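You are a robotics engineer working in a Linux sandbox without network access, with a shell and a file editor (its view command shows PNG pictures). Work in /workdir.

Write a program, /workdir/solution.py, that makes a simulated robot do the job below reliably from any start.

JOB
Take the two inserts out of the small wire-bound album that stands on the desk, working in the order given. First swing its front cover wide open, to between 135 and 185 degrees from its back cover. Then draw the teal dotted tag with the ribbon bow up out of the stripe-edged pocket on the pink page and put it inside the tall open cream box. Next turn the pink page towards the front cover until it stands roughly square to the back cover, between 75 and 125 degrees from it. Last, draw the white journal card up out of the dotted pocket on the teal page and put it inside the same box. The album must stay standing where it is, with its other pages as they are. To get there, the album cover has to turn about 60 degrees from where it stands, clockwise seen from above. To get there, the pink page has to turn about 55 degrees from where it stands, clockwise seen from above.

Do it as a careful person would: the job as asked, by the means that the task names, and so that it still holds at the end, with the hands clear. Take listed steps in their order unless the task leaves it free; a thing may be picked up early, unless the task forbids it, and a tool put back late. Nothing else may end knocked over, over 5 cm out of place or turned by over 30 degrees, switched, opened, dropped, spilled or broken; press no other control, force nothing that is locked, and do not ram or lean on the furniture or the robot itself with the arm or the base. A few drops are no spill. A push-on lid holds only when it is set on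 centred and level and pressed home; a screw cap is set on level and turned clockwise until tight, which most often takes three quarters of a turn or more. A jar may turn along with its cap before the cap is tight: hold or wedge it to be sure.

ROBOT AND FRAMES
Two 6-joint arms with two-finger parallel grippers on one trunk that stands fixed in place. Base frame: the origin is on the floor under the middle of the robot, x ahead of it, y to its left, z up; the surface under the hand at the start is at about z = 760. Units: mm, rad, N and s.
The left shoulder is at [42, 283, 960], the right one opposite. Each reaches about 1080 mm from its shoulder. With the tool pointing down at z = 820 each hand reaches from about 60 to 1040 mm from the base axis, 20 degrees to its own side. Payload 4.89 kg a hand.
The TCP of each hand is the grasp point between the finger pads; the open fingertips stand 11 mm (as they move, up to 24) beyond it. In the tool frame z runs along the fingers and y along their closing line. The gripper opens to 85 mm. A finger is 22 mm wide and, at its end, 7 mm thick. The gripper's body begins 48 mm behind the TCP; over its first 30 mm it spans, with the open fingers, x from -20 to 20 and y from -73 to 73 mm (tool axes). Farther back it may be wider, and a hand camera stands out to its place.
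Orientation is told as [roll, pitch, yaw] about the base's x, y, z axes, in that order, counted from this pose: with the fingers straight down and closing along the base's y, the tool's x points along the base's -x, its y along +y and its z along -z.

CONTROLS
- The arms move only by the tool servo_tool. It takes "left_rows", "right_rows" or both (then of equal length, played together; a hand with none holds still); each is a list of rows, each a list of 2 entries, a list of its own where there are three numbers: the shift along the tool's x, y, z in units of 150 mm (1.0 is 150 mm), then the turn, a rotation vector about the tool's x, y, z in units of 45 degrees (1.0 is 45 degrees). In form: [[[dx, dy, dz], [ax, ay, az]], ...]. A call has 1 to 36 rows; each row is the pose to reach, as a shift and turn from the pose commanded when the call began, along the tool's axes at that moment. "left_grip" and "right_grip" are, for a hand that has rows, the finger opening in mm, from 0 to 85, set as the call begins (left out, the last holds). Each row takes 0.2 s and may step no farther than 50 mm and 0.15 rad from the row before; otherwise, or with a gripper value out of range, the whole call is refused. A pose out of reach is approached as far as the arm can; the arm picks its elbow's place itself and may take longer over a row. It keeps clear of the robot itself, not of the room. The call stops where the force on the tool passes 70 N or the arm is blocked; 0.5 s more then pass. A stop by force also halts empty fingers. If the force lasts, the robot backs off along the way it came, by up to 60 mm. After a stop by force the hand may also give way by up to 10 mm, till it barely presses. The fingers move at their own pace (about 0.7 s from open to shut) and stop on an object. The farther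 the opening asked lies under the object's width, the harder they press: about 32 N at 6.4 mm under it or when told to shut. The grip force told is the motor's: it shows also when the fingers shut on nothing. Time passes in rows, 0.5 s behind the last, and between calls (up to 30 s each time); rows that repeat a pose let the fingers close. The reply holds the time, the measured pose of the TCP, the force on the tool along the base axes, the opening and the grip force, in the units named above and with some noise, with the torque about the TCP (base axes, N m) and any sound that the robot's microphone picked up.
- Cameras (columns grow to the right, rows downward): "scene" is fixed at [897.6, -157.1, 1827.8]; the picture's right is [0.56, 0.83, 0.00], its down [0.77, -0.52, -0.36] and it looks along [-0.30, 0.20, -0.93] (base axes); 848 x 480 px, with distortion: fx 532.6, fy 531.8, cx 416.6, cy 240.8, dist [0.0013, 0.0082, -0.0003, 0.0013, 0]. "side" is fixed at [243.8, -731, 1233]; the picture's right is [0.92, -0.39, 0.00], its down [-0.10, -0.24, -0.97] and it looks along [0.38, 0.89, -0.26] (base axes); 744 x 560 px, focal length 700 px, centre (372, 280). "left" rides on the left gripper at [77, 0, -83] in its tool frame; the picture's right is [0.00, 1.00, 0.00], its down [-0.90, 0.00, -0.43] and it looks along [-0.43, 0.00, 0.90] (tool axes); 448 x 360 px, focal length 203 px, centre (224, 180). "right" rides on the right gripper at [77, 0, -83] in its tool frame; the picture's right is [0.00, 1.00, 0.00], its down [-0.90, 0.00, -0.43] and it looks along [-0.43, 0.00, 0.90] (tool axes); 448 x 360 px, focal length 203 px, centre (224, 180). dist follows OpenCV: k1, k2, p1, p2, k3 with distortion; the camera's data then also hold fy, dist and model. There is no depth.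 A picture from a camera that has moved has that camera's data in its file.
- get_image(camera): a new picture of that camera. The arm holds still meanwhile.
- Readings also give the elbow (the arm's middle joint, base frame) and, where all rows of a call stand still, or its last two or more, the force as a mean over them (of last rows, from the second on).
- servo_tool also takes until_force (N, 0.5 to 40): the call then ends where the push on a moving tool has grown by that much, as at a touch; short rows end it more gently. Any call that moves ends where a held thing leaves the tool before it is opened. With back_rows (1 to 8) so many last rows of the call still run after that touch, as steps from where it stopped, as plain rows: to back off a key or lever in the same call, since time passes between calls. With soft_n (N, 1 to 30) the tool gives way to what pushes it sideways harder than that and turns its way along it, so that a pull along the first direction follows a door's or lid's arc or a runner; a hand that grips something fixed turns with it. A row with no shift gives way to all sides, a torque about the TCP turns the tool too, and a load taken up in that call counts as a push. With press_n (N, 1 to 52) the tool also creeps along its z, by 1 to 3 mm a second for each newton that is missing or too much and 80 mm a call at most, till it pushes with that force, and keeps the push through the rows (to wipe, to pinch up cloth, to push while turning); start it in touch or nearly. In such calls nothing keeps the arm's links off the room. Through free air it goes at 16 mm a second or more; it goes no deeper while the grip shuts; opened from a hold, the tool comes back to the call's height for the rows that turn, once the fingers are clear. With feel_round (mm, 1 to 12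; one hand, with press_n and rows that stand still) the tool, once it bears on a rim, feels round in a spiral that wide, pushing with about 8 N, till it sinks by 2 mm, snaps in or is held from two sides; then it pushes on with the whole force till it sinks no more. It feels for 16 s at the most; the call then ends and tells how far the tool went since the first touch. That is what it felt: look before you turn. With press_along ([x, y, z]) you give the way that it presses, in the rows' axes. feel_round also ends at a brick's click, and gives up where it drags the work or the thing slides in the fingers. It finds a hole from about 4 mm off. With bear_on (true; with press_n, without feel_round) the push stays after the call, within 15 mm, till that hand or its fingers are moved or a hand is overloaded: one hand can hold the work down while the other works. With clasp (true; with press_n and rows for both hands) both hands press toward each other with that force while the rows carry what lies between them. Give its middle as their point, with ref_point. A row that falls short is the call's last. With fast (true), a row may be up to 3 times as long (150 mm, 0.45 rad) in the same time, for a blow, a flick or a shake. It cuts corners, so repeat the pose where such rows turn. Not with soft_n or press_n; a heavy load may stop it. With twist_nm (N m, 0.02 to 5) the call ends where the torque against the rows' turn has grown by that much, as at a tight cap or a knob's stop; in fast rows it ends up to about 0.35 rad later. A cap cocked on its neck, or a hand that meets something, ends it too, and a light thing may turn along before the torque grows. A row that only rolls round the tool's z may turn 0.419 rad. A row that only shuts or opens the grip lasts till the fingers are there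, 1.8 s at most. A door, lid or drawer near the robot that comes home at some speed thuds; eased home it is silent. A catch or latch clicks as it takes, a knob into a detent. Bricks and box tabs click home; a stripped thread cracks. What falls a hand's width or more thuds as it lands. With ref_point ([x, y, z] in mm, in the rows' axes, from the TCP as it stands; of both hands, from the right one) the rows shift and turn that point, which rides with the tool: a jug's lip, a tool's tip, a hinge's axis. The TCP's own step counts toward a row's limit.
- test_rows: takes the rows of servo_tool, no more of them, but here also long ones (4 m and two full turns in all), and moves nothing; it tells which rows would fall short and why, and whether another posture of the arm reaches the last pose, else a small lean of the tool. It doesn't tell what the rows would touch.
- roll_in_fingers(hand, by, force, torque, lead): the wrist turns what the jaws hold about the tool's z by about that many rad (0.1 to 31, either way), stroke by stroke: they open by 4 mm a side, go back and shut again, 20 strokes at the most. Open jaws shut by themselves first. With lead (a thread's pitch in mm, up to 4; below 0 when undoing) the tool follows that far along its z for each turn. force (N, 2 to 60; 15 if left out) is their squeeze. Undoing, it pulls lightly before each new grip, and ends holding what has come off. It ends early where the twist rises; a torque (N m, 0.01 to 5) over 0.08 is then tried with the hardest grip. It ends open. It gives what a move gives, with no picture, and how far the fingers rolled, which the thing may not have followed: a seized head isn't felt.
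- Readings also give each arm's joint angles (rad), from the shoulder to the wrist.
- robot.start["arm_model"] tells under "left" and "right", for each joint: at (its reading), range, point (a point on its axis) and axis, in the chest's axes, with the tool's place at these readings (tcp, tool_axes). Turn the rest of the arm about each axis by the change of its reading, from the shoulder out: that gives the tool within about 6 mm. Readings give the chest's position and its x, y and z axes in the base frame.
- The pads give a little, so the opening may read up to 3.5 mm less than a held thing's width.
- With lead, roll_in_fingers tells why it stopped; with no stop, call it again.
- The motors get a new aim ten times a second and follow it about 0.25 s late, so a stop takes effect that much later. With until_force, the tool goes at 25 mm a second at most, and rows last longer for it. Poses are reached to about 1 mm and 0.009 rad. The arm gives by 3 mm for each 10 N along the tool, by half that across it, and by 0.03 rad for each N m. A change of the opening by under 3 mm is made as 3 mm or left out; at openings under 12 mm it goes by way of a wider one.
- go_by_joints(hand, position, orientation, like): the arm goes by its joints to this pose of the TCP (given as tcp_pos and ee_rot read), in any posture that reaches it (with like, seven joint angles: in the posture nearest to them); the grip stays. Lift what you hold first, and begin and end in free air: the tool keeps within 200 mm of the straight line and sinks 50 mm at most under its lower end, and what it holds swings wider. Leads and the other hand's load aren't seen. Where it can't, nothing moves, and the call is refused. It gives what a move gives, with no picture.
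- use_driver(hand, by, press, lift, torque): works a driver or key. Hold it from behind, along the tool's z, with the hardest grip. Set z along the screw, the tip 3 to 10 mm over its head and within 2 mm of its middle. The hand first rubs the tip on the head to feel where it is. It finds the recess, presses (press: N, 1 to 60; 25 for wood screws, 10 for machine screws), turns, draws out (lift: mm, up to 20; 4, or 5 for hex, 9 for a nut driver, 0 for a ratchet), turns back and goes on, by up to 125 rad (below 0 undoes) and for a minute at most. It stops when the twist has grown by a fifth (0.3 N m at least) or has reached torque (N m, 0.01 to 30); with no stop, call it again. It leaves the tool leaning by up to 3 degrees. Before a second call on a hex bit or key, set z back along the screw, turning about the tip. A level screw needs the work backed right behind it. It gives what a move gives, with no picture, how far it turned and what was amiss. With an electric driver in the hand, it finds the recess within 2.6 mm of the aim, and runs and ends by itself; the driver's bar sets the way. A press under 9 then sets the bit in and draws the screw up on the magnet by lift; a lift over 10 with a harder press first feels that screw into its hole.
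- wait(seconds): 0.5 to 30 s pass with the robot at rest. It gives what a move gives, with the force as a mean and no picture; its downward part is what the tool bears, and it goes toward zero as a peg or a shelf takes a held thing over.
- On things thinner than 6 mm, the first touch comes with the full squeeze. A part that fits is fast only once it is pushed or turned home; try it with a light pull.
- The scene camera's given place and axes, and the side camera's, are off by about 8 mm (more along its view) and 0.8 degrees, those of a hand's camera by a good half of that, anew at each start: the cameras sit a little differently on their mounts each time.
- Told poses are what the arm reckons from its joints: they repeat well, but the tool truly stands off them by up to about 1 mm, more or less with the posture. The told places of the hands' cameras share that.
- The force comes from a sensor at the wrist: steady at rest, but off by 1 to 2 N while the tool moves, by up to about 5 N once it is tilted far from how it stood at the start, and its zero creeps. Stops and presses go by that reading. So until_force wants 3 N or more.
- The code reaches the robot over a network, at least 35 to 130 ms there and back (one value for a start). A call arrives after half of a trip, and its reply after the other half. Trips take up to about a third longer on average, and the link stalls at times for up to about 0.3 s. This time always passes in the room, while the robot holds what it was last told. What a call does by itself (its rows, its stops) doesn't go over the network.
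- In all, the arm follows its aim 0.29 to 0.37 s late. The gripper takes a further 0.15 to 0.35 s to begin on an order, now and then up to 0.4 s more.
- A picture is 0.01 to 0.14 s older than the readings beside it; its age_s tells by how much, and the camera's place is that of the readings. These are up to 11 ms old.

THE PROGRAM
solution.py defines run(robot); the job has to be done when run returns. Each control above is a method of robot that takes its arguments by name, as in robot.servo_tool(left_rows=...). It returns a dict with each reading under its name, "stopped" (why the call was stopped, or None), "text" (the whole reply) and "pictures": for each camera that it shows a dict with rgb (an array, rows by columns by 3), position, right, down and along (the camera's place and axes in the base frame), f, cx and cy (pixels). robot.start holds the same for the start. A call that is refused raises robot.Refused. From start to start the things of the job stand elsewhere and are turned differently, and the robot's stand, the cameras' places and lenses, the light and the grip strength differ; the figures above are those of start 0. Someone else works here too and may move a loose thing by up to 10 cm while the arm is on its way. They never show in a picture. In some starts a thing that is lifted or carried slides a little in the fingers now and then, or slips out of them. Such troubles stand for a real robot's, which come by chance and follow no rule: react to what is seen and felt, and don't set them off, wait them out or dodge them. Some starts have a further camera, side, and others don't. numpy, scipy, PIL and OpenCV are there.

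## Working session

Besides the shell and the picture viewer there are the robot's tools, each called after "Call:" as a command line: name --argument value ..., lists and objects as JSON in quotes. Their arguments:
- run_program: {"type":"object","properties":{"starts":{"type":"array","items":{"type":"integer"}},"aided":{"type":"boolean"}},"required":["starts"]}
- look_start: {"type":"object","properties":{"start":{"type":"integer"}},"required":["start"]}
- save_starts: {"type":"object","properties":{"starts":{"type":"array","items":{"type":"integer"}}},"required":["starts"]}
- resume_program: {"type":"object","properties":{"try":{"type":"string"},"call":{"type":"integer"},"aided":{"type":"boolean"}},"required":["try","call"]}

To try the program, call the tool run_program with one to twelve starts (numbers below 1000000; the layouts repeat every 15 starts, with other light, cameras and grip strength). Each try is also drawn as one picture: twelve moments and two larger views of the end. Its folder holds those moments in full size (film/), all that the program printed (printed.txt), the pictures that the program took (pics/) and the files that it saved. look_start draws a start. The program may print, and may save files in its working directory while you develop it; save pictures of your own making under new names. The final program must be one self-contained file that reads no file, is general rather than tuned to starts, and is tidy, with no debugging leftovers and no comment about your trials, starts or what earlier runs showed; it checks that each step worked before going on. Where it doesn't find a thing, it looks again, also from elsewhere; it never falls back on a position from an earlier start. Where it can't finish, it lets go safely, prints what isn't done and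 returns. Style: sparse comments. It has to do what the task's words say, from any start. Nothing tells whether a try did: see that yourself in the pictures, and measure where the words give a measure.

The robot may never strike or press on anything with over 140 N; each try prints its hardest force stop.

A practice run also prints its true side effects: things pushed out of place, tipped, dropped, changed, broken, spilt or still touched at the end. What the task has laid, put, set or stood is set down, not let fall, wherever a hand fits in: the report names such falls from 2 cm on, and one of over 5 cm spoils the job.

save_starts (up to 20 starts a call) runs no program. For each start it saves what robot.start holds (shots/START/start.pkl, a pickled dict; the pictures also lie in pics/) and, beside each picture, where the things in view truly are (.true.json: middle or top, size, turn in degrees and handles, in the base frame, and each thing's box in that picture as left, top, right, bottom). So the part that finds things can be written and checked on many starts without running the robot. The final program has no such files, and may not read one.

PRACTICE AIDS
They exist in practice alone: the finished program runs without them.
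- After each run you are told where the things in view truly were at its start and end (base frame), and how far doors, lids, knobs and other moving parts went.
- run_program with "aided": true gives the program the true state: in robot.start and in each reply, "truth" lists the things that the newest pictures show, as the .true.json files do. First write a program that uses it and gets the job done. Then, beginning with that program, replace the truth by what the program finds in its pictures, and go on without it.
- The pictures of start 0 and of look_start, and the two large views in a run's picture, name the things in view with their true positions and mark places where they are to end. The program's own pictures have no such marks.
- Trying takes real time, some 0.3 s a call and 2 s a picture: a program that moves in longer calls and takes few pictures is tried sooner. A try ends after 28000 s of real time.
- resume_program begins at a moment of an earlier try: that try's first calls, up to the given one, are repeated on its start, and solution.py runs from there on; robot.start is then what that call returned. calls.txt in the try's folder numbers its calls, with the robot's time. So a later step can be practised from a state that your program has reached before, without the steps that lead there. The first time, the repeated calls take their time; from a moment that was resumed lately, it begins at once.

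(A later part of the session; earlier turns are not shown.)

```bash
cd /workdir && sed -n 1,520p solution.py
```

```text
"""Open the album, put its tag and its journal card in the box, and turn the pink page between."""
from functools import cached_property
from itertools import combinations, product

import cv2
import numpy as np
from scipy.ndimage import maximum_filter1d
from scipy.optimize import least_squares
from scipy.spatial.transform import Rotation as Rot
from scipy.stats import gmean

UP = np.array([0.0, 0.0, 1.0])

# The robot (mm, rad).
SIDE = {'left': 1, 'right': -1}
MAX_STRETCH = 810
MAX_ROLL = 2.85
EMPTY_GAP = 0.5
TIP, PAD_HALF, WRIST_RADIUS = 23.5, 11.0, 40.0
LEFT_REST, LEFT_ASIDE = np.array([[500.0, 340.0, 1150.0], [500.0, 560.0, 1200.0]])
CAM_AT = np.array([77.0, 0.0, -83.0])
CAM_AXES = np.column_stack([[0, 1, 0], [-0.9023, 0, -0.4311], [-0.4311, 0, 0.9023]])

# The things (mm). Along a leaf, s runs from the hinge outward and n toward the leaf's front.
DESK = 760.0
LEAF_TOP = DESK + 125
LEAF_N = {'cover': 6.3, 'pink': -0.6, 'teal': -3.0, 'gold': -6.0, 'back': -8.8}
BOX_HALF, BOX_WALL = np.array([105.0, 70.0]), 3.0
BOX_FLOOR, BOX_RIM = DESK + 4, DESK + 176
# Level rectangles as the camera sees them: half sizes and height.
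RIM_OUTLINE = (BOX_HALF - BOX_WALL / 2, BOX_RIM)

# An insert is placed by its outer bottom corner (s, z); a hold is (inward of that corner, up from it, wrist lean).
TAG = dict(name='tag', leaf='pink', size=(70, 121), corner=(97, DESK + 16), n=4.0, mouth=DESK + 112,
           strip=(12, 110.2, 34), opening=16, thick=(1.5, 4.8), firm=2.95, box_lean=31, box_tilt=3,
           outline=(np.array([52.5, 35]), DESK + 3), bow=22)
CARD = dict(name='card', leaf='teal', size=(78, 84), corner=(168, DESK + 46), n=-0.5, mouth=DESK + 99,
            strip=(10, 80, 55), opening=12, thick=(EMPTY_GAP, 1.9), box_lean=10, box_tilt=0,
            pocket=(86, 174), propped=42, deep=(48, 64, 57), outline=(np.array([42, 39]), DESK + 1), bow=0)

# Degrees from the back cover: aim, least, most.
GOALS = {'cover': (149, 141, 179), 'pink': (101, 85, 116)}

# Views over the desk: camera's place, point looked at, wrist roll.
DESK_VIEWS = [((470, -330, 1260), (600, -260, DESK), 0.5), ((560, -60, 1280), (720, -20, DESK), 0),
              ((690, -50, 1220), (860, 60, DESK), 0.3), ((660, 120, 1230), (860, 120, DESK), 0),
              ((680, -250, 1230), (820, -200, DESK), 0.5), ((520, -520, 1240), (620, -480, DESK), 1)]
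# Views of the album: the camera's angle from the back cover, its distance from the hinge and height, wrist roll, s looked at.
SURVEY_VIEWS = [(50, 270, 1100, -0.5, 20), (70, 240, 1085, 0.5, 30), (35, 200, 1110, 1.4, 80),
                (80, 170, 1112, 2.3, 80), (15, 130, 1105, 2.3, 110)]
CHECK_VIEWS = [(82, 190, 1112, 2.4, 90), (47, 185, 1110, 2.2, 90), (14, 165, 1108, 1.9, 110),
               (35, 260, 1150, 1.7, 60), (65, 290, 1170, 1.9, 40)]
# Where the things are sought: middle and half extent.
ALBUM_REGION = (np.array([850, 80]), (220, 320))
BOX_REGION = (np.array([620, -180]), (260, 520))
EDGE_REGION = (np.array([430, -130]), (190, 0))


class Failed(Exception):
    pass


class Lost(Exception):
    """An insert is not in the fingers."""

    def __init__(self, near):
        self.near = flat(near)


def unit(v):
    return v / np.linalg.norm(v, axis=-1, keepdims=True)


def heading(deg):
    return np.array([np.cos(np.radians(deg)), np.sin(np.radians(deg)), 0.0])


def flat(p):
    return np.array([p[0], p[1], 0.0])


def leaning(toward, lean):
    """Tool axes whose wrist leans toward a heading, with the camera on the upper side."""
    y = heading(toward - 90)
    z = -np.cos(np.radians(lean)) * UP - np.sin(np.radians(lean)) * heading(toward)
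    return np.column_stack([np.cross(-y, z), -y, z])


def gripper_outline(gap):
    z = np.arange(TIP, -100, -1.0)
    levels = [-100, -68, -40, -21, -5, 17, 17.1, TIP]
    y = np.interp(z, levels, [63, 63, 44, 30, 14.5, 13, 6.5, 6.5]) + gap / 2 * np.interp(z, [-68, -5], [0.4, 1])
    x = np.where(z > -5, PAD_HALF, 20)
    fingers = [np.column_stack([a * x, b * y, z]) for a in (-1, 1) for b in (-1, 1)]
    blocks = [(x, y, z) for x in (-55, 64, 98) for y in (-25, 25) for z in range(-84, -124, -2)]
    return np.vstack(fingers + [blocks])


class Hand:
    def __init__(self, robot, state, name):
        self.robot, self.state, self.name = robot, state, name
        self.shoulder = np.array([60.0, 420.0 * SIDE[name], 960.0])

    @property
    def p(self):
        return np.array(self.state[self.name + '_tcp_pos'], float)

    @property
    def R(self):
        return Rot.from_euler('xyz', self.state[self.name + '_ee_rot']).as_matrix() @ np.diag([-1.0, 1, -1])

    @property
    def gap(self):
        return self.state[self.name + '_finger_gap']

    def force(self):
        self.state.update(self.robot.wait(seconds=0.6))
        return np.array(self.state[self.name + '_contact_force'], float)

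    def _elbow_axis(self, p, z):
        w = p - 242 * z - self.shoulder
        a = np.arctan2(w[1], w[0]) + SIDE[self.name] * np.arcsin(min(1, 134 / np.hypot(w[0], w[1])))
        return np.array([-np.sin(a), np.cos(a), 0])

    def wrist(self, p, R):
        """The wrist's three joints, the one at the forearm last."""
        z = R[:, 2]
        v = self._elbow_axis(p, z)
        return p + np.cumsum([-242 * z, -100 * unit(np.cross(z, v)), SIDE[self.name] * 134 * v], axis=0)

    def stretch(self, p, R):
        """Distance from the shoulder to the wrist: 817 with a straight elbow."""
        return np.linalg.norm(self.wrist(p, R)[-1] - self.shoulder)

    def roll(self, p, R):
        x = unit(np.cross(self._elbow_axis(p, R[:, 2]), R[:, 2]))
        return np.arctan2(np.cross(x, R[:, 0]) @ R[:, 2], x @ R[:, 0])

    def rolled(self, p, z, roll):
        x = unit(np.cross(self._elbow_axis(p, z), z))
        x = x * np.cos(roll) + np.cross(z, x) * np.sin(roll)
        return np.column_stack([x, np.cross(z, x), z])

    def reaches(self, p, R):
        return self.stretch(p, R) <= MAX_STRETCH and abs(self.roll(p, R)) <= MAX_ROLL

    def within_reach(self, p, R):
        while self.stretch(p, R) > MAX_STRETCH + 3:
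            p = p + unit(flat(self.shoulder - p))
        return p

    def follow(self, poses, grip=None, **options):
        """Goes through the poses; returns why it was stopped, or None."""
        if grip is not None:
            options[self.name + '_grip'] = float(grip)
        for i in range(0, len(poses), 36):
            p0, R0 = self.p, self.R
            rows = [[(R0.T @ (p - p0) / 150).tolist(), (Rot.from_matrix(R0.T @ R).as_rotvec() * 4 / np.pi).tolist()]
                    for p, R in poses[i:i + 36]]
            self.state.update(self.robot.servo_tool(**{self.name + '_rows': rows}, **options))
            if self.state['stopped']:
                return self.state['stopped']
        return None

    def move(self, p, R=None, grip=None, step=40, **options):
        """A straight move that rolls the wrist the way its range allows and stays within reach."""
        p0, R0 = self.p, self.R
        R = R0 if R is None else R
        r0, r1 = self.roll(p0, R0), self.roll(p, R)
        count = int(np.linalg.norm(p - p0) / step) + 1
        while True:
            poses = [(p0, R0)]
            for k in np.arange(1, count + 1) / count:
                q = p0 + (p - p0) * k
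                Rk = self.rolled(q, unit(R0[:, 2] * (1 - k) + R[:, 2] * k), r0 + (r1 - r0) * k)
                poses.append((self.within_reach(q, Rk), Rk))
            worst = max(max(Rot.from_matrix(A.T @ B).magnitude() / 0.13, np.linalg.norm(b - a) / 46)
                        for (a, A), (b, B) in zip(poses, poses[1:]))
            if (worst <= 1 and abs(r1 - r0) < 0.3 * count) or count > 200:
                break
            count += 1
        self.aim = poses[-1]
        return self.follow(poses[1:], grip, **options)

    def go(self, p, R=None, grip=None, step=40):
        """A move through free air that has to arrive."""
        stopped = self.move(p, R, grip, step)
        p, R = self.aim
        if stopped or np.linalg.norm(self.p - p) > 6 or Rot.from_matrix(self.R.T @ R).magnitude() > 0.05:
            raise Failed(f'the {self.name} hand did not get where it was sent ({stopped or "out of reach"})')

    def rise(self, z, step=25):
        if self.p[2] < z:
            self.move(flat(self.p) + z * UP, step=step)

    def back_off(self, by, up):
        self.move(self.p + by * unit(flat(self.shoulder - self.p)) + up * UP)

    def grip(self, gap):
        if abs(self.gap - gap) > 1 or gap == 0:
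            self.follow([(self.p, self.R)] * 5, gap)

    def aim_camera(self, at, target, roll):
        along, R = unit(target - at), self.R
        for _ in range(20):
            R = Rot.from_rotvec(np.cross(R @ CAM_AXES[:, 2], along)).as_matrix() @ R
            R = self.rolled(at - R @ CAM_AT, R[:, 2], roll)
        return at - R @ CAM_AT, R


class Album:
    def __init__(self, pivot, headings):
        self.pivot, self.headings = pivot, headings

    def angle(self, leaf):
        return self.headings['back'] - self.headings[leaf]

    def turned(self, leaf, by):
        return Album(self.pivot, {**self.headings, leaf: self.headings[leaf] - by})

    def point(self, direction, s, n, z):
        return self.pivot + s * heading(direction) + n * heading(direction - 90) + z * UP


class Sheet:
    """An insert in the plane of its page, tilted outward about its outer bottom corner."""

    def __init__(self, album, spec, corner=None, tilt=0):
        self.direction = album.headings[spec['leaf']]
        s, z = corner or spec['corner']
        self.origin = album.point(self.direction, s, spec['n'], z)
        out, cos, sin = heading(self.direction), np.cos(np.radians(tilt)), np.sin(np.radians(tilt))
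        self.axes = np.array([sin * UP - cos * out, cos * UP + sin * out])
        self.corners = self.origin + (np.array([[0, 0], [1, 0], [0, 1], [1, 1]]) * spec['size']) @ self.axes

    def hold(self, inward, up, lean, twist=0):
        """The pose that brings the lowest corner of the pads to a point of the insert."""
        R = leaning(self.direction - twist, lean)
        return self.origin + np.array([inward, up]) @ self.axes - TIP * R[:, 2] + PAD_HALF * R[:, 0], R


class Rect:
    def __init__(self, centre, yaw):
        self.centre, self.yaw = centre, yaw
        self.axes = np.column_stack([heading(yaw), heading(yaw + 90)])

    def distance(self, points, half, top):
        """From each of the points to a block that stands on this rectangle."""
        beside = np.maximum(np.abs((points - self.centre) @ self.axes) - half, 0)
        return np.hypot(np.linalg.norm(beside, axis=-1), np.maximum(points[..., 2] - top, 0))


class Shot:
    """A picture of the right hand's camera."""

    def __init__(self, picture, gap):
        self.rgb, self.f = picture['rgb'], picture['f']
        self.centre = np.array([picture['cx'], picture['cy']]) - 0.5
        self.told = np.array(picture['position'], float)
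        self.axes = Rot.from_matrix(np.column_stack([picture[k] for k in ('right', 'down', 'along')])).as_matrix()
        self.clear = np.full(self.rgb.shape[:2], 255, np.uint8)
        outline = gripper_outline(gap)
        for side in (-1, 1):
            finger = outline[(side * outline[:, 1] > 0) & (outline[:, 2] > -70)]
            inner = np.column_stack([finger[:, 0], np.where(finger[:, 2] > -45, side * (gap / 2 - 3), 0), finger[:, 2]])
            for part in (finger[:, 2] > -45, finger[:, 2] < -35):
                pixels = self.pixels((np.vstack([finger[part], inner[part]]) - CAM_AT) @ CAM_AXES)
                cv2.fillConvexPoly(self.clear, cv2.convexHull(pixels.astype(np.int32)), 0)

    def pixels(self, points):
        return points[..., :2] / np.maximum(points[..., 2:], 1) * self.f + self.centre

    def pose(self, mount):
        return self.told + self.axes @ mount[:3], self.axes @ Rot.from_rotvec(mount[3:]).as_matrix()

    @cached_property
    def features(self):
        grey = cv2.createCLAHE(2.0, (4, 4)).apply(cv2.cvtColor(self.rgb, cv2.COLOR_RGB2GRAY))
        sift = cv2.SIFT_create(1200, contrastThreshold=0.02, enable_precise_upscale=True)
        keys, looks = sift.detectAndCompute(grey, self.clear)
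        if len(keys) < 2:
            return np.zeros((0, 3)), np.zeros((0, 128), np.float32)
        spots = (np.array([k.pt for k in keys]) - self.centre) / self.f
        return unit(np.column_stack([spots, np.ones(len(keys))])), np.sqrt(looks / looks.sum(1, keepdims=True))


def fit_mount(shots):
    """How the camera really sits on the hand: the shift and turn that make matching rays meet."""
    def misses(mount, pairs):
        poses, out = [shot.pose(mount) for shot in shots], []
        for i, j, a, b in pairs:
            base, a, b = unit(poses[j][0] - poses[i][0]), a @ poses[i][1].T, b @ poses[j][1].T
            na, nb = np.cross(base, a), np.cross(base, b)
            out.append((na * b).sum(1) / np.sqrt((na ** 2 + nb ** 2).sum(1)) * shots[i].f)
        return np.concatenate(out)

    pairs = []
    for i, j in combinations(range(len(shots)), 2):
        (rays_a, looks_a), (rays_b, looks_b) = shots[i].features, shots[j].features
        if len(rays_a) and len(rays_b) and np.linalg.norm(shots[i].told - shots[j].told) > 30:
            matches = cv2.BFMatcher().knnMatch(looks_a, looks_b, k=2)
            index = np.array([(m.queryIdx, m.trainIdx) for m, n in matches if m.distance < 0.75 * n.distance], int)
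            a, b = rays_a[index.reshape(-1, 2)[:, 0]], rays_b[index.reshape(-1, 2)[:, 1]]
            near = np.abs(misses(np.zeros(6), [(i, j, a, b)])) < 8
            if near.sum() > 5:
                pairs.append((i, j, a[near], b[near]))
    x, spread = np.zeros(6), np.array([3, 3, 3, 0.006, 0.006, 0.006])
    for width in (3, 1, 0.4) if pairs else ():
        def residuals(x):
            miss = misses(x * spread, pairs)
            return np.append(np.sign(miss) * np.sqrt(np.log1p((miss / width) ** 2)), x)
        x = least_squares(residuals, x).x
    return x * spread


class Plan:
    """Pictures laid on a level plane, telling how well they show a straight edge at that height."""

    def __init__(self, shots, mount, z, centre, reach, blur, steps=False, steep=1):
        self.step, self.corner = blur / 1.5, np.array(centre[:2]) - reach
        x, y = (np.arange(0, 2 * r, self.step) for r in np.broadcast_to(reach, 2))
        points = np.dstack(np.meshgrid(x + self.corner[0], y + self.corner[1]) + (np.full((len(y), len(x)), z),))
        self.steps, self.steep, self.layers, self.maps = steps, steep, [], {}
        for shot in shots:
            at, axes = shot.pose(mount)
            pixels = shot.pixels((points - at) @ axes).astype(np.float32)
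            image = np.log(12 + cv2.remap(np.float32(shot.rgb), pixels, None, cv2.INTER_LINEAR, None, cv2.BORDER_REPLICATE))
            seen = cv2.erode(cv2.remap(shot.clear, pixels, None, cv2.INTER_NEAREST), np.ones((7, 7))) > 0
            gy, gx = np.gradient(cv2.GaussianBlur(image, None, 1.5), axis=(0, 1))
            (xy, xx), (yy, _) = (np.gradient(g @ np.float32([0.6, 0.3, 0.1]), axis=(0, 1)) for g in (gx, gy))
            self.layers.append((seen, np.float32((points - at)[..., :2] / (at[2] - z)), gx, gy, xx, xy, yy))

    def evidence(self, direction):
        key = round(direction / 10) % 18
        if key not in self.maps:
            c, s, _ = heading(10 * key).tolist()
            total = count = 0
            for seen, slant, gx, gy, xx, xy, yy in self.layers:
                ridge = 2 * c * s * xy - s * s * xx - c * c * yy - abs(2 * c * s * xy + c * c * xx + s * s * yy)
                strength = np.maximum(ridge, 0) / 0.05
                if self.steps:
                    step = np.linalg.norm(c * gy - s * gx, axis=2) - np.linalg.norm(c * gx + s * gy, axis=2)
                    strength += np.maximum(step, 0) / 0.15
                weight = seen / (1 + (slant @ np.float32([-s, c]) / self.steep) ** 2)
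                total, count = total + weight * strength / (1 + strength), count + weight
            self.maps[key] = ((total + 0.01) / (count + 0.1)).astype(np.float32)
        return self.maps[key]

    def support(self, origins, direction, span, offset):
        """The mean evidence on a stretch of line that is placed from each of the origins."""
        line = np.linspace(*span, int((span[1] - span[0]) / self.step / 4))[:, None] * heading(direction)
        line = (line + offset * heading(direction - 90))[:, :2] - self.corner
        spots = np.float32(origins / self.step)[:, None] + np.float32(line / self.step)
        return cv2.remap(self.evidence(direction), spots, None, cv2.INTER_LINEAR).mean(1)


def lattice(centre, reach, step):
    x, y = (np.arange(-r, r + step / 2, step) for r in np.broadcast_to(reach, 2))
    return np.dstack(np.meshgrid(x, y)).reshape(-1, 2) + centre[:2]


def best_fan(plan, pivots, backs, angles):
    """The album whose top edges show best, among the pivots, the back cover's headings and the leaves' angle ranges."""
    step, total, fans = backs[1] - backs[0], 0, {}
    for leaf, (least, most) in {'back': (0, 0), **angles}.items():
        width = int((most - least) / step) + 1
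        directions = backs[0] - most + step * np.arange(len(backs) + width - 1)
        seen = np.array([plan.support(pivots, d, (20, 178), LEAF_N[leaf]) for d in directions])
        total = total + np.log(maximum_filter1d(seen, width, axis=0)[width // 2:][:len(backs)])
        fans[leaf] = directions, seen, width
    i, j = np.unravel_index(np.argmax(total), total.shape)
    found = {leaf: (seen[i:i + width, j].max(), directions[i + seen[i:i + width, j].argmax()])
             for leaf, (directions, seen, width) in fans.items()}
    return Album(flat(pivots[j]), {leaf: d for leaf, (_, d) in found.items()}), [v for v, _ in found.values()]


def rect_scores(plan, half, centres, yaws):
    return np.array([gmean([plan.support(centres, yaw + 90 * k, (-half[k], half[k]), side * half[1 - k])
                            for k in (0, 1) for side in (-1, 1)]) for yaw in yaws])


def best_rect(scores, centres, yaws):
    i, j = np.unravel_index(np.argmax(scores), scores.shape)
    return Rect(flat(centres[j]), yaws[i]), scores[i, j]


def around(value, spread, step):
    return value + np.arange(-spread, spread + step / 2, step)


def rough_album(shots, mount, centre, reach, backs, split):
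    """The front cover is sought at more than the split angle, the pink page at less."""
    plan = Plan(shots, mount, LEAF_TOP, centre, np.add(reach, 190), 3.5)
    album, seen = best_fan(plan, lattice(centre, reach, 5), backs, {'cover': (split, 195), 'pink': (25, split), 'teal': (4, 18)})
    return album if gmean(seen) > 0.22 else None


def leaves_in_order(plan, album):
    """The angles of the three best edges before the gold page, named by their order."""
    angles, leaves = np.arange(5, 196, 0.5), ('teal', 'pink', 'cover')
    teal, pink, cover = (np.concatenate([plan.support(album.pivot[None, :2], album.headings['back'] - a, (20, 178), LEAF_N[leaf])
                                         for a in angles]) for leaf in leaves)
    apart = angles[:, None] - angles >= 7
    below, above = apart * teal, apart.T * cover
    best = np.argmax(below.max(1) * pink * above.max(1))
    return dict(zip(leaves, angles[[below[best].argmax(), best, above[best].argmax()]]))


def find_album(shots, mount, last):
    split = (last.angle('cover') + last.angle('pink')) / 2
    album = rough_album(shots, mount, last.pivot, 110, around(last.headings['back'], 21, 1.5), split)
    if album is None:
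        return None
    plan, gold = Plan(shots, mount, LEAF_TOP, album.pivot, 200, 1.3, steep=0.3), {'gold': (1, 4.2)}
    angles = {leaf: (album.angle(leaf) - 8, album.angle(leaf) + 8) for leaf in ('cover', 'pink')}
    album, _ = best_fan(plan, lattice(album.pivot, 12, 1.5), around(album.headings['back'], 9, 0.4),
                        {**angles, 'teal': (5, 22), **gold})
    angles = {leaf: (a - 1.5, a + 1.5) for leaf, a in leaves_in_order(plan, album).items()}
    album, seen = best_fan(plan, lattice(album.pivot, 2.4, 0.4), around(album.headings['back'], 0.9, 0.15), {**angles, **gold})
    return album if min(seen) > 0.18 and gmean(seen) > 0.27 else None


def fit_rect(shots, mount, outline, rect):
    half, z = outline
    poses = lattice(rect.centre, 8, 1), np.append(around(rect.yaw, 4, 0.5), around(rect.yaw + 90, 4, 0.5))
    return best_rect(rect_scores(Plan(shots, mount, z, rect.centre, 140, 1.5, steps=True), half, *poses), *poses)


def find_rect(shots, mount, outline, centre, reach, least=0.3, earlier=None):
    """The rectangle that shows best; one that the earlier pictures show too does not count."""
    (half, z), poses = outline, (lattice(centre, reach, 5), np.arange(0, 180, 3))

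    def scores(pictures):
        return rect_scores(Plan(pictures, mount, z, centre, np.add(reach, 130), 3.5, steps=True), half, *poses)

    rough, _ = best_rect(scores(shots) - (scores(earlier) if earlier else 0), *poses)
    rect, seen = fit_rect(shots, mount, outline, rough)
    return rect if seen > least else None


def find_edge(shots, mount):
    """A point of the desk's front edge and the heading from there onto the desk."""
    plan = Plan(shots, mount, DESK, EDGE_REGION[0], np.add(EDGE_REGION[1], (70, 320)), 2.5, steps=True)
    origins, yaws = lattice(*EDGE_REGION, 1), around(0, 10, 0.25)
    edge, seen = best_rect(np.array([plan.support(origins, yaw + 90, (-300, 300), 0) for yaw in yaws]), origins, yaws)
    return edge if seen > 0.16 else None


def changed_floor(before, after, mount, box):
    """The area of the box's floor that differs between two pictures taken from the same place."""
    at, axes = after.pose(mount)
    spots = lattice(np.zeros(2), BOX_HALF - 8, 2) @ box.axes.T + box.centre + BOX_FLOOR * UP
    u, v = np.clip(after.pixels((spots - at) @ axes), 0, np.array(after.clear.shape[::-1]) - 1).astype(int).T
    change = cv2.GaussianBlur(np.log((after.rgb + 12.0) / (before.rgb + 12.0)), None, 2)
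    change = np.abs(change - np.median(change, axis=(0, 1))).max(2)
    return 4 * np.count_nonzero((change[v, u] > 0.12) & (after.clear[v, u] > 0))


def between(keys, counts):
    """Evenly spaced values from each key to the next."""
    return [v for a, b, n in zip(keys, keys[1:], counts) for v in np.linspace(a, b, n + 1)[1:]]


def tag_path(album):
    s, z = TAG['corner']
    heights = [z] + between((z, z + 8, TAG['mouth'] + 14), (5, 20))
    return [Sheet(album, TAG, (s, h)).hold(*TAG['strip']) for h in heights]


def propping_path(album):
    """Lifts the card, tips it and rests its bottom edge on the pocket's inner end, one corner staying inside."""
    (s, z), top, (inward, up, lean) = CARD['corner'], CARD['mouth'] - 13, CARD['strip']
    rest = [CARD['pocket'][0], CARD['mouth']] + 62 * heading(-24)[:2]
    keys = [(s, z, 0, 0), (s, top - 8, 0, 0), (s, top, 15, 15), (s - 22, top, 15, 15), (*rest, 24, 17)]
    return [Sheet(album, CARD, (s, z), tilt).hold(inward, up, lean + turn)
            for s, z, tilt, turn in keys[:1] + between(keys, (7, 4, 5, 5))]


def propped_card(album, lift=0, turn=0):
    """The card standing on a corner between the two ends of its pocket."""
    (inner, outer), (cos, sin, _) = CARD['pocket'], heading(CARD['propped'])
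    corner = inner + (outer - inner) * cos * cos, CARD['mouth'] - (outer - inner) * cos * sin + lift
    return Sheet(album, CARD, corner, CARD['propped'] + turn)


def card_path(album):
    inward, up, lean = CARD['deep']
    keys = [(0, 0), (20, 0), (60, 12)]
    return [propped_card(album, lift, turn).hold(inward, up, lean + turn) for lift, turn in keys[:1] + between(keys, (4, 8))]


class Job:
    def __init__(self, robot):
        self.robot, self.state = robot, dict(robot.start)
        self.left, self.right = Hand(robot, self.state, 'left'), Hand(robot, self.state, 'right')
        self.mount = self.album = self.box = self.edge = self.desk_shots = None
        self.carried = self.corners = None
        self.steadied = False

    # Looking

    def look(self):
        self.check_held()
        self.state.update(self.robot.get_image(camera='right'))
        return Shot(self.state['pictures']['right'], self.right.gap)

    def view(self, at, target, roll):
        H = self.right
        H.move(*H.aim_camera(np.array(at), np.array(target), roll), grip=None if self.carried else 85)
        return self.look()

    def view_album(self, angle, r, z, roll, aim):
        direction = self.album.headings['back'] - angle
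        return self.view(self.album.point(direction, r, 0, z), self.album.point(direction, aim, 0, LEAF_TOP - 65), roll)

    def survey(self):
        self.left.move(LEFT_REST)
        wide = [self.look()] + [self.view(*view) for view in DESK_VIEWS[:2]]
        for view in DESK_VIEWS[2:]:
            wide.append(self.view(*view))
```

```bash
cd /workdir && sed -n 520,1020p solution.py
```

```text
            wide.append(self.view(*view))
            self.album = rough_album(wide, fit_mount(wide), *ALBUM_REGION, around(270, 70, 2), split=72)
            if self.album:
                near = [self.view_album(*view) for view in SURVEY_VIEWS]
                self.mount = fit_mount(wide + near)
                self.album = find_album(near, self.mount, self.album)
            if self.album:
                self.desk_shots = wide
                self.box = find_rect(wide, self.mount, RIM_OUTLINE, *BOX_REGION) or self.seek_box()
                return
        raise Failed('the album was not found')

    def measure_album(self):
        self.right.rise(LEAF_TOP + 100)
        shots = [self.view_album(*view) for view in CHECK_VIEWS[:2]]
        for view in CHECK_VIEWS[2:]:
            shots.append(self.view_album(*view))
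            album = find_album(shots, self.mount, self.album)
            if album:
                self.album = album
                return
        raise Failed('the album was lost from sight')

    def seek_box(self):
        self.right.rise(BOX_RIM + 190)
        views = DESK_VIEWS
        if self.box:
            rim = self.box.centre + BOX_RIM * UP
            views = [(rim + 360 * UP, rim + 110 * heading(side), roll) for side, roll in ((0, -0.3), (90, 1.3))] + views
        shots = [self.view(*views[0])]
        for view in views[1:]:
            shots.append(self.view(*view))
            box = find_rect(shots, self.mount, RIM_OUTLINE, *BOX_REGION)
            if box:
                return box
        raise Failed('the box was not found')

    def measure_box(self, p, R):
        """Looks from beside the given pose, so that the fingers hide none of the rim."""
        ray, to_rim = R @ CAM_AXES @ [0, -0.31, 1], self.box.centre + BOX_RIM * UP - p - R @ CAM_AT
        self.right.move(p + to_rim - ray * to_rim[2] / ray[2], R)
        self.box = find_rect([self.look()], self.mount, RIM_OUTLINE, self.box.centre, 130) or self.seek_box()

    # Turning leaves

    def push_leaf(self, H, leaf, angle):
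        """Pushes a leaf round by its top edge with the shut fingers; only their tips go into a narrow gap."""
        album = self.album
        start, end = album.headings[leaf], album.headings['back'] - angle
        way = np.sign(start - end)
        narrow = any(0 < way * (other - start) < 28 for other in album.headings.values())
        s, depth, space = (172, 7, 4) if narrow else (150, 14, 14)
        outline = gripper_outline(0) - [0, 0, TIP]

        def section(direction, lean, roll):
            """The pushing point, the tool's axes and how far the fingers extend ahead of their tips."""
            point = album.point(direction, s, LEAF_N[leaf], LEAF_TOP - depth)
            z = -np.cos(np.radians(lean)) * UP - np.sin(np.radians(lean)) * unit(flat(H.shoulder - point))
            R = H.rolled(point, z, roll)
            body = outline @ R.T
            return point, R, body[body[:, 2] < depth] @ heading(direction - 90) * way

        def pose(direction, lean, clear, lift=0):
            roll = 0 if H is self.left else np.pi / 2
            if narrow:
                roll = min(roll + np.linspace(-1, 1, 11), key=lambda r: np.ptp(section(start, lean, r)[2]))
            point, R, ahead = section(direction, lean, roll)
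            return point - TIP * R[:, 2] - (ahead.max() + clear) * way * heading(direction - 90) + lift * UP, R

        lean = next((a for a in range(0, 60, 5)
                     if H.reaches(*pose(start, a, space, 40)) and H.reaches(*pose(end, a, 0, 40))), None)
        if lean is None:
            raise Failed(f'the {leaf} leaf is out of reach')
        H.go(*pose(start, lean, space, 90), grip=0)
        H.go(*pose(start, lean, space, 38))
        if not H.move(*pose(start, lean, space), step=5, until_force=4):
            H.follow([pose(start, lean, c) for c in between((space, 0), [4])] +
                     [pose(d, lean, 0) for d in between((start, end), [int(abs(start - end) / 2) + 3])])
            H.follow([pose(end, lean, c) for c in between((0, space * 0.7), [2])])
        H.rise(LEAF_TOP + 120)

    def turn_leaf(self, leaf, goal=None):
        aim, least, most = goal or GOALS[leaf]
        for _ in range(4):
            if least <= self.album.angle(leaf) <= most:
                return
            if leaf == 'cover':
                self.right.back_off(150, 70)
                self.push_leaf(self.left, leaf, aim)
                self.left.move(LEFT_REST)
            else:
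                self.push_leaf(self.right, leaf, aim)
            self.album = self.album.turned(leaf, aim - self.album.angle(leaf))
            self.measure_album()
        if not least <= self.album.angle(leaf) <= most:
            raise Failed(f'the {leaf} leaf stands at {self.album.angle(leaf):.0f} degrees')

    def steady_album(self):
        """The left hand bears down on the back leaves beside the hinge and stays there."""
        H = self.left
        for _ in range(3):
            back = self.album.headings['back']
            R = leaning(back - 165, 35) @ Rot.from_euler('z', -90, degrees=True).as_matrix()
            p = self.album.point(back - 4, 22, -6, LEAF_TOP) - TIP * R[:, 2] + 6.5 * np.sign(R[2, 1]) * R[:, 1]
            self.right.back_off(60, 30)
            H.rise(LEAF_TOP + 110)
            H.go(p + 70 * UP, R, grip=0)
            H.go(p + 7 * UP, R, step=20)
            self.steadied = bool(H.move(p - 6 * UP, R, step=1.5, until_force=3))
            if self.steadied:
                H.follow([(H.p, H.R)] * 8, press_n=14, bear_on=True, press_along=(H.R.T @ -UP).tolist())
            else:
                H.rise(LEAF_TOP + 110)
                H.move(LEFT_REST)
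            self.measure_album()
            if self.steadied:
                return
        raise Failed('the left hand did not meet the top of the album')

    def release_album(self):
        if self.steadied:
            self.steadied = False
            self.left.move(self.left.p + 8 * UP, step=1.5)
            self.left.rise(LEAF_TOP + 110)
            self.left.move(LEFT_REST)

    # Drawing the inserts

    def holds(self, spec):
        return spec['thick'][0] < self.right.gap < spec['thick'][1]

    def settle(self, spec, rest):
        """Shifts the shut fingers across the page till the insert no longer presses on its pocket."""
        H, start = self.right, self.right.p
        front = heading(self.album.headings[spec['leaf']] - 90)
        for _ in range(3):
            push = (H.force() - rest) @ front
            if abs(push) < 0.7:
                break
            H.move(H.p + np.clip(push / 1.3, -2, 2) * front)
        self.album = Album(self.album.pivot + (H.p - start) @ front * front, self.album.headings)

    def pinch_strip(self, spec, paths):
        """Pinches the strip of an insert that shows above its page; returns how far above the plan, or None."""
        H, leaf, (inward, up, lean) = self.right, spec['leaf'], spec['strip']
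        twist = next((a for a in range(26) if H.reaches(*Sheet(self.album, spec).hold(inward, up + 10, lean, a))), None)
        give = next((a for a in np.arange(0, 14, 0.5) if all(
            H.reaches(*pose) for path in paths for pose in path(self.album.turned(leaf, a)))), None)
        if twist is None or give is None:
            raise Failed(f'the {spec["name"]} is out of reach')
        if give <= 1.5 and twist <= 2:
            give = twist = 0

        def pose(height, turn=0, askew=None):
            return Sheet(self.album.turned(leaf, turn), spec).hold(inward, up + height, lean, twist if askew is None else askew)

        if np.linalg.norm(H.p - pose(0)[0]) > 100:
            H.go(*pose(110), grip=spec['opening'])
            H.go(*pose(50))
        above = 0
        for _ in range(7):
            H.grip(spec['opening'])
            if H.p[2] > pose(25)[0][2]:
                H.move(*pose(20), step=5, until_force=3)
            if H.move(*pose(above), step=2.5, until_force=3):
                return None
            rest = H.force()
            H.grip(0)
            if H.gap > spec['thick'][0] and give + twist > 0:
                # With the pads askew the insert binds, so its page gives a little toward the arm.
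                H.follow([pose(above, give * k, twist * (1 - k)) for k in np.linspace(0, 1, 11)[1:]])
                self.album, give, twist = self.album.turned(leaf, give), 0, 0
            elif self.holds(spec):
                self.settle(spec, rest)
                return above
            else:
                above += 1.0 if H.gap > spec['thick'][0] else -1.6
                if above < -4:
                    break
        return None

    def lift(self, spec, path, above=0, least_gap=0):
        """Lifts a pinched insert; one that catches or is left hanging by its very edge is lowered again."""
        H = self.right
        stopped = H.follow([(H.within_reach(p + above * UP, R), R) for p, R in path[1:]], until_force=5)
        if self.holds(spec) and (stopped or H.gap < least_gap):
            H.move(*path[0], step=5, until_force=3)
            return False
        return self.holds(spec)

    def look_again(self, spec):
        self.right.grip(spec['opening'])
        self.measure_album()

    def draw_tag(self):
        for _ in range(12):
            above = self.pinch_strip(TAG, [tag_path])
            if above is None:
                self.look_again(TAG)
                continue
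            corners = (Sheet(self.album, TAG).corners - self.right.p) @ self.right.R
            path, least_gap = tag_path(self.album), min(self.right.gap - 0.25, TAG['firm'])
            if self.lift(TAG, path[:-5], above, least_gap) and self.lift(TAG, path[:1] + path[-5:], above):
                return corners
        raise Lost(Sheet(self.album, TAG).origin)

    def pinch_propped_card(self):
        H, (p, R) = self.right, card_path(self.album)[0]
        H.grip(CARD['opening'])
        if np.linalg.norm(H.p - p) > 100:
            H.go(p + 110 * UP, R)
            H.go(p + 50 * UP, R)
        if H.move(p, R, step=4, until_force=3):
            return False
        rest = H.force()
        H.grip(0)
        if self.holds(CARD):
            self.settle(CARD, rest)
        return self.holds(CARD)

    def draw_card(self):
        """Too little of the card shows to carry it by, so it is first propped up in its pocket and taken again."""
        moved = False
        for _ in range(16):
            if moved and self.pinch_propped_card():
                corners = (propped_card(self.album).corners - self.right.p) @ self.right.R
                if self.lift(CARD, card_path(self.album)):
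                    return corners
                continue
            above = self.pinch_strip(CARD, [propping_path, card_path])
            if above is None:
                self.look_again(CARD)
            else:
                moved = True
                self.right.follow([(self.right.within_reach(p + above * UP, R), R)
                                   for p, R in propping_path(self.album)[1:]], until_force=5)
        raise Lost(Sheet(self.album, CARD).origin)

    # Putting them in the box

    def box_pose(self, spec, corners):
        """The pose that stands an insert across the middle of the box's floor, as far from the walls as reach allows."""
        H, box, options = self.right, self.box, []
        for side, upright in product(range(0, 360, 5), range(0, 25, 4)):
            R = Rot.from_rotvec(heading(box.yaw + 90) * np.radians(spec['box_tilt'])).as_matrix()
            R = R @ leaning(box.yaw + side, spec['box_lean'] - upright)
            held, body = corners @ R.T, gripper_outline(H.gap + 9) @ R.T
            z = BOX_FLOOR - held[:, 2].min()
            inside = np.vstack([held, body[body[:, 2] + z < BOX_RIM + 5]]) @ box.axes
            p = box.centre - box.axes @ (inside.max(0) + inside.min(0)) / 2 + z * UP
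            room = min(BOX_HALF - BOX_WALL - np.ptp(inside, axis=0) / 2)
            if room > 0 and H.reaches(p, R) and H.reaches(p + 205 * UP, R):
                options.append((min(room, 10) - (abs(side % 180 - 90) + upright + abs(H.roll(p, R) - 1)) / 20, p, R))
        if not options:
            raise Failed('the box is out of reach')
        _, p, R = max(options, key=lambda option: option[0])
        return p, R

    def check_held(self):
        if self.carried and self.right.gap <= EMPTY_GAP:
            self.carried = None
            raise Lost(self.right.p)

    def stand_down(self, z):
        """Lowers the carried insert till it bears on something; tells whether it did so before the tool got to z."""
        H = self.right
        rest = H.force()
        H.move(flat(H.p) + z * UP, step=1.5, until_force=3)
        for _ in range(8):
            f = H.force() - rest
            if f[2] > 1.2:
                return True
            H.move(H.p - 0.7 * UP)
        return False

    def leave_in_box(self, spec, p, R):
        """Lowers the insert to the floor and lets go; tells whether it got there."""
        H, mouth = self.right, p + (BOX_RIM - BOX_FLOOR - 15) * UP
        if H.move(mouth, R, step=5, until_force=4):
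            return False
        before = self.look()
        if fit_rect([before], self.mount, RIM_OUTLINE, self.box)[1] < 0.18:
            return False
        down = not H.move(p + 25 * UP, R, step=5, until_force=4) and self.stand_down(p[2] - 10 - spec['bow'])
        if H.gap <= EMPTY_GAP:
            print(f'The {spec["name"]} left the fingers early, inside the box.')
        elif not down:
            return False
        H.grip(H.gap + 9)
        self.carried = None
        H.move(mouth, R, step=20)
        if changed_floor(before, self.look(), self.mount, self.box) < 500:
            raise Failed(f'the {spec["name"]} is not to be seen in the box')
        return True

    def put_in_box(self, spec, corners):
        H, over = self.right, (BOX_RIM - BOX_FLOOR + 40) * UP
        self.carried, self.corners = spec, corners
        H.rise(BOX_RIM + 35 + np.linalg.norm(corners, axis=1).max(), step=30)
        for _ in range(6):
            self.check_held()
            seen_at, (p, R) = self.box.centre, self.box_pose(spec, corners)
            self.measure_box(p + over, R)
            if np.linalg.norm(self.box.centre - seen_at) > 25:
                continue
            p, R = self.box_pose(spec, corners)
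            done = not H.move(p + over, R) and self.leave_in_box(spec, p, R)
            H.rise((p + over)[2], step=20)
            if done:
                return
        raise Failed(f'the {spec["name"]} did not get down to the floor of the box')

    # Fetching an insert that has slipped out

    def clearance(self, points):
        leaves = [Rect(self.album.point(direction, 95, 0, 0), direction).distance(points, (100, 10), LEAF_TOP)
                  for direction in self.album.headings.values()]
        return np.min([self.box.distance(points, BOX_HALF, BOX_RIM)] + leaves, axis=0)

    def arm_clearance(self, poses, gap):
        H, filled = self.right, np.vstack([gripper_outline(gap)[::3] * (k, k, 1) for k in (0.25, 0.5, 0.75, 1)])
        if not all(H.reaches(p, R) for p, R in poses):
            return -np.inf
        hand, wrist = [p + filled @ R.T for p, R in poses], [between(H.wrist(p, R), (5, 5)) for p, R in poses]
        return min(self.clearance(np.array(hand)).min(), self.clearance(np.array(wrist)).min() - WRIST_RADIUS)

    def look_down(self, spot):
        H, toward = self.right, unit(flat(self.right.shoulder - spot))
        views = [(flat(spot) + away * toward + (DESK + 360) * UP, flat(spot) + DESK * UP, 0.5) for away in range(30, 400, 30)]
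        H.rise(BOX_RIM + 70)
        return self.view(*next((view for view in views if H.reaches(*H.aim_camera(*view))), views[-1]))

    def find_fallen(self, spec, near):
        """Looks at the desk from several places, then closely at what may be the insert."""
        for spot in [near] + [near + 170 * heading(side) for side in (0, 90, 270, 180)]:
            seen = find_rect([self.look_down(spot)], self.mount, spec['outline'], spot, 220, 0.32, self.desk_shots)
            if seen and np.linalg.norm(seen.centre - spot) > 60:
                seen = find_rect([self.look_down(seen.centre)], self.mount, spec['outline'], seen.centre, 15)
            if seen:
                return seen
        return None

    def at_ledge(self, spec, lying, along=None):
        """The insert moved to where it juts out over the desk's edge, its middle safely inside."""
        inward, sideways = self.edge.axes.T
        along = (lying.centre - self.edge.centre) @ sideways if along is None else along
        inside = np.abs(inward @ lying.axes) @ spec['outline'][0] / 3
        return Rect(self.edge.centre + inside * inward + along * sideways, lying.yaw)

    def ledge_path(self, spec, lying):
        """Comes down beside the desk and along its edge till the pads cover enough of the jutting insert."""
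        inward, sideways = self.edge.axes.T
        R = leaning(self.edge.yaw + 110, 72) @ Rot.from_euler('z', 90, degrees=True).as_matrix()
        ahead = unit(flat(R[:, 2]))
        pad = lattice(np.array([0, 10]), (PAD_HALF, 12), 2) @ [R[:, 0], ahead]
        spots = lying.centre - ((lying.centre - self.edge.centre) @ inward + 24) * inward + np.outer(range(90, -50, -2), sideways)
        cover = np.mean(lying.distance(spots[:, None] + pad, spec['outline'][0], DESK) == 0, axis=1)
        p = spots[np.argmax(cover >= min(0.85, 0.9 * cover.max()))] + (DESK + 5) * UP
        return [(flat(p) - 42 * ahead + (BOX_RIM + 50) * UP, R), (p - 42 * ahead, R), (p, R)]

    def room_at_ledge(self, spec, lying):
        return min(self.clearance(lying.centre) - 66, self.arm_clearance(self.ledge_path(spec, lying), 34))

    def next_stop(self, spec, lying):
        """The next stop on a way to the edge that has one bend at most; best to the left of the box."""
        def cost(a, b):
            crowding = np.maximum(105 - self.clearance(np.linspace(a, b, 12)), 0) / 20
            return np.linalg.norm(b - a, axis=-1) * (1 + crowding ** 2).mean(0)

        start, places = lying.centre, [self.at_ledge(spec, lying, along) for along in (None, *range(-280, 281, 20))]
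        goals = np.array([place.centre for place in places if self.room_at_ledge(spec, place) > 22])
        if not len(goals):
            raise Failed("there is no room at the desk's edge")
        bends = self.edge.centre + lattice(np.array([200, 0]), (160, 280), 20) @ self.edge.axes.T
        costs = np.vstack([cost(start, goals), cost(start, bends)[:, None] + cost(bends[:, None], goals[None]) + 40])
        i, j = np.unravel_index(np.argmin(costs + 300 * (goals[:, 1] < self.box.centre[1])), costs.shape)
        way = (bends[i - 1] if i else goals[j]) - start
        return start + way * 150 / max(np.linalg.norm(way), 150)

    def drag(self, spec, start, to):
        """The shut fingers bear lightly on the middle of a lying insert and slide it along."""
        def path(R):
            return [(spot + DESK * UP - TIP * R[:, 2], R) for spot in np.linspace(start, to, 9)]

        H, postures = self.right, [leaning(side, lean) for lean in (0, 15, 30, 40) for side in range(0, 360, 20)]
        R = next((R for least in (12, 4) for R in postures if self.arm_clearance(path(R), 0) > least), None)
        if R is None:
            raise Failed(f'the fallen {spec["name"]} is out of reach')
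        p = path(R)[0][0]
        H.go(flat(p) + (BOX_RIM + 50) * UP, R, grip=0)
        if H.move(p + 25 * UP, R, step=15):
            return
        rest = H.force()
        if H.move(p - 10 * UP, R, step=3, until_force=3):
            H.follow([(H.p, R)] * 6 + [(q + (H.p - p)[2] * UP, R) for q, _ in path(R)],
                     press_n=float(max(1, 3.5 + rest[2])), press_along=(R.T @ -UP).tolist())
        H.move(H.p + 15 * UP, step=3)

    def pinch_at_ledge(self, spec, lying):
        """Lifts an insert that juts out over the edge; returns its corners in the tool's frame, or None."""
        H, (above, behind, (p, R)) = self.right, self.ledge_path(spec, lying)
        high = flat(p) + 50 * self.edge.axes[:, 0] + (BOX_RIM + 160) * UP
        upright = high, H.rolled(high, -UP, H.roll(p, R))
        self.left.move(LEFT_ASIDE)
        H.go(*upright, grip=34)
        H.go(*above)
        if not (H.move(*behind, step=5, until_force=5) or H.move(p, R, step=4, until_force=4)):
            H.grip(0)
        if H.gap > 25:
            H.move(*behind, step=10)
        H.rise(DESK + 60, step=5)
        H.rise(BOX_RIM + 60)
        H.move(*upright)
        self.left.move(LEFT_REST)
        half = spec['outline'][0] + (spec['bow'], 0)
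        spots = np.array(list(product((-1, 1), repeat=2))) * half @ lying.axes.T + lying.centre - flat(p)
        return spots @ np.column_stack([R[:, 0], 0 * UP, unit(flat(R[:, 2]))]) if EMPTY_GAP < H.gap < 25 else None

    def fetch(self, spec, near):
        """A flat insert can't be pinched off the desk, so it is slid part way over the front edge and taken there."""
        H, name = self.right, spec['name']
        self.release_album()
        H.rise(BOX_RIM + 130)
        self.edge = find_edge(self.desk_shots, self.mount) or find_edge([self.look_down(flat(EDGE_REGION[0]))], self.mount)
        for _ in range(30):
            over_box = self.box.centre + (BOX_RIM + 130) * UP
            H.rise(over_box[2])
            self.measure_box(over_box, H.rolled(over_box, -UP, 0.5))
            lying = self.find_fallen(spec, near)
            if self.box.distance(lying.centre if lying else near, BOX_HALF, BOX_RIM) <= (0 if lying else 30):
                print(f'The {name} slipped out of the fingers over the box and does not lie beside it.')
                return
            if not lying:
                raise Failed(f'the {name} is not in the fingers and was not seen on the desk')
            if not self.edge:
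                raise Failed("the desk's edge was not found")
            short = (lying.centre - self.at_ledge(spec, lying).centre) @ self.edge.axes[:, 0]
            if short > 4 or self.room_at_ledge(spec, lying) < 10:
                near = self.next_stop(spec, lying)
                self.drag(spec, lying.centre, near)
                continue
            corners = self.pinch_at_ledge(spec, lying)
            if corners is not None:
                try:
                    return self.put_in_box({**spec, 'box_lean': 28, 'box_tilt': 0}, corners)
                except Lost as lost:
                    near = lost.near
        raise Failed(f'the {name} could not be taken off the desk')

    # The whole job

    def stow(self, spec, draw):
        self.steady_album()
        try:
            self.put_in_box(spec, draw())
        except Lost as lost:
            self.fetch(spec, lost.near)
        self.release_album()
        self.measure_album()

    def check_leaves(self, teal):
        self.turn_leaf('teal', (teal, 0, teal + 3))
        for leaf in GOALS:
            self.turn_leaf(leaf)

    def let_go(self):
        """Frees both hands and draws them back; a carried insert is first stood on the desk, away from the box."""
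        H = self.right
        if self.carried:
            self.release_album()
            R = leaning(self.album.headings['teal'], 20)
            z = DESK - (self.corners @ R.T)[:, 2].min()
            spots = [self.album.point(self.album.headings['back'] - angle, 260, 0, z) for angle in (30, 55, 80, 105)]
            p = max(spots, key=lambda spot: np.linalg.norm(spot - self.box.centre))
            H.rise(BOX_RIM + 180)
            H.move(flat(p) + H.p[2] * UP, R)
            H.move(p - 10 * UP, R, step=4, until_force=3)
        H.grip(min(H.gap + 12, 85))
        H.rise(BOX_RIM + 100, step=15)
        self.release_album()
        H.back_off(120, 50)

    def work(self):
        steps = {'opening the front cover': lambda: self.turn_leaf('cover'),
                 'putting the tag in the box': lambda: self.stow(TAG, self.draw_tag),
                 'turning the pink page': lambda: self.turn_leaf('pink'),
                 'putting the journal card in the box': lambda: self.stow(CARD, self.draw_card),
                 'checking the leaves at the end': lambda: self.check_leaves(teal)}
        try:
            self.survey()
            teal = self.album.angle('teal')
            for name in list(steps):
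                steps[name]()
                del steps[name]
        except (Failed, self.robot.Refused) as trouble:
            print(f'Stopped because {trouble}. Not done: {"; ".join(steps)}.')
        self.let_go()


def run(robot):
    Job(robot).work()
```

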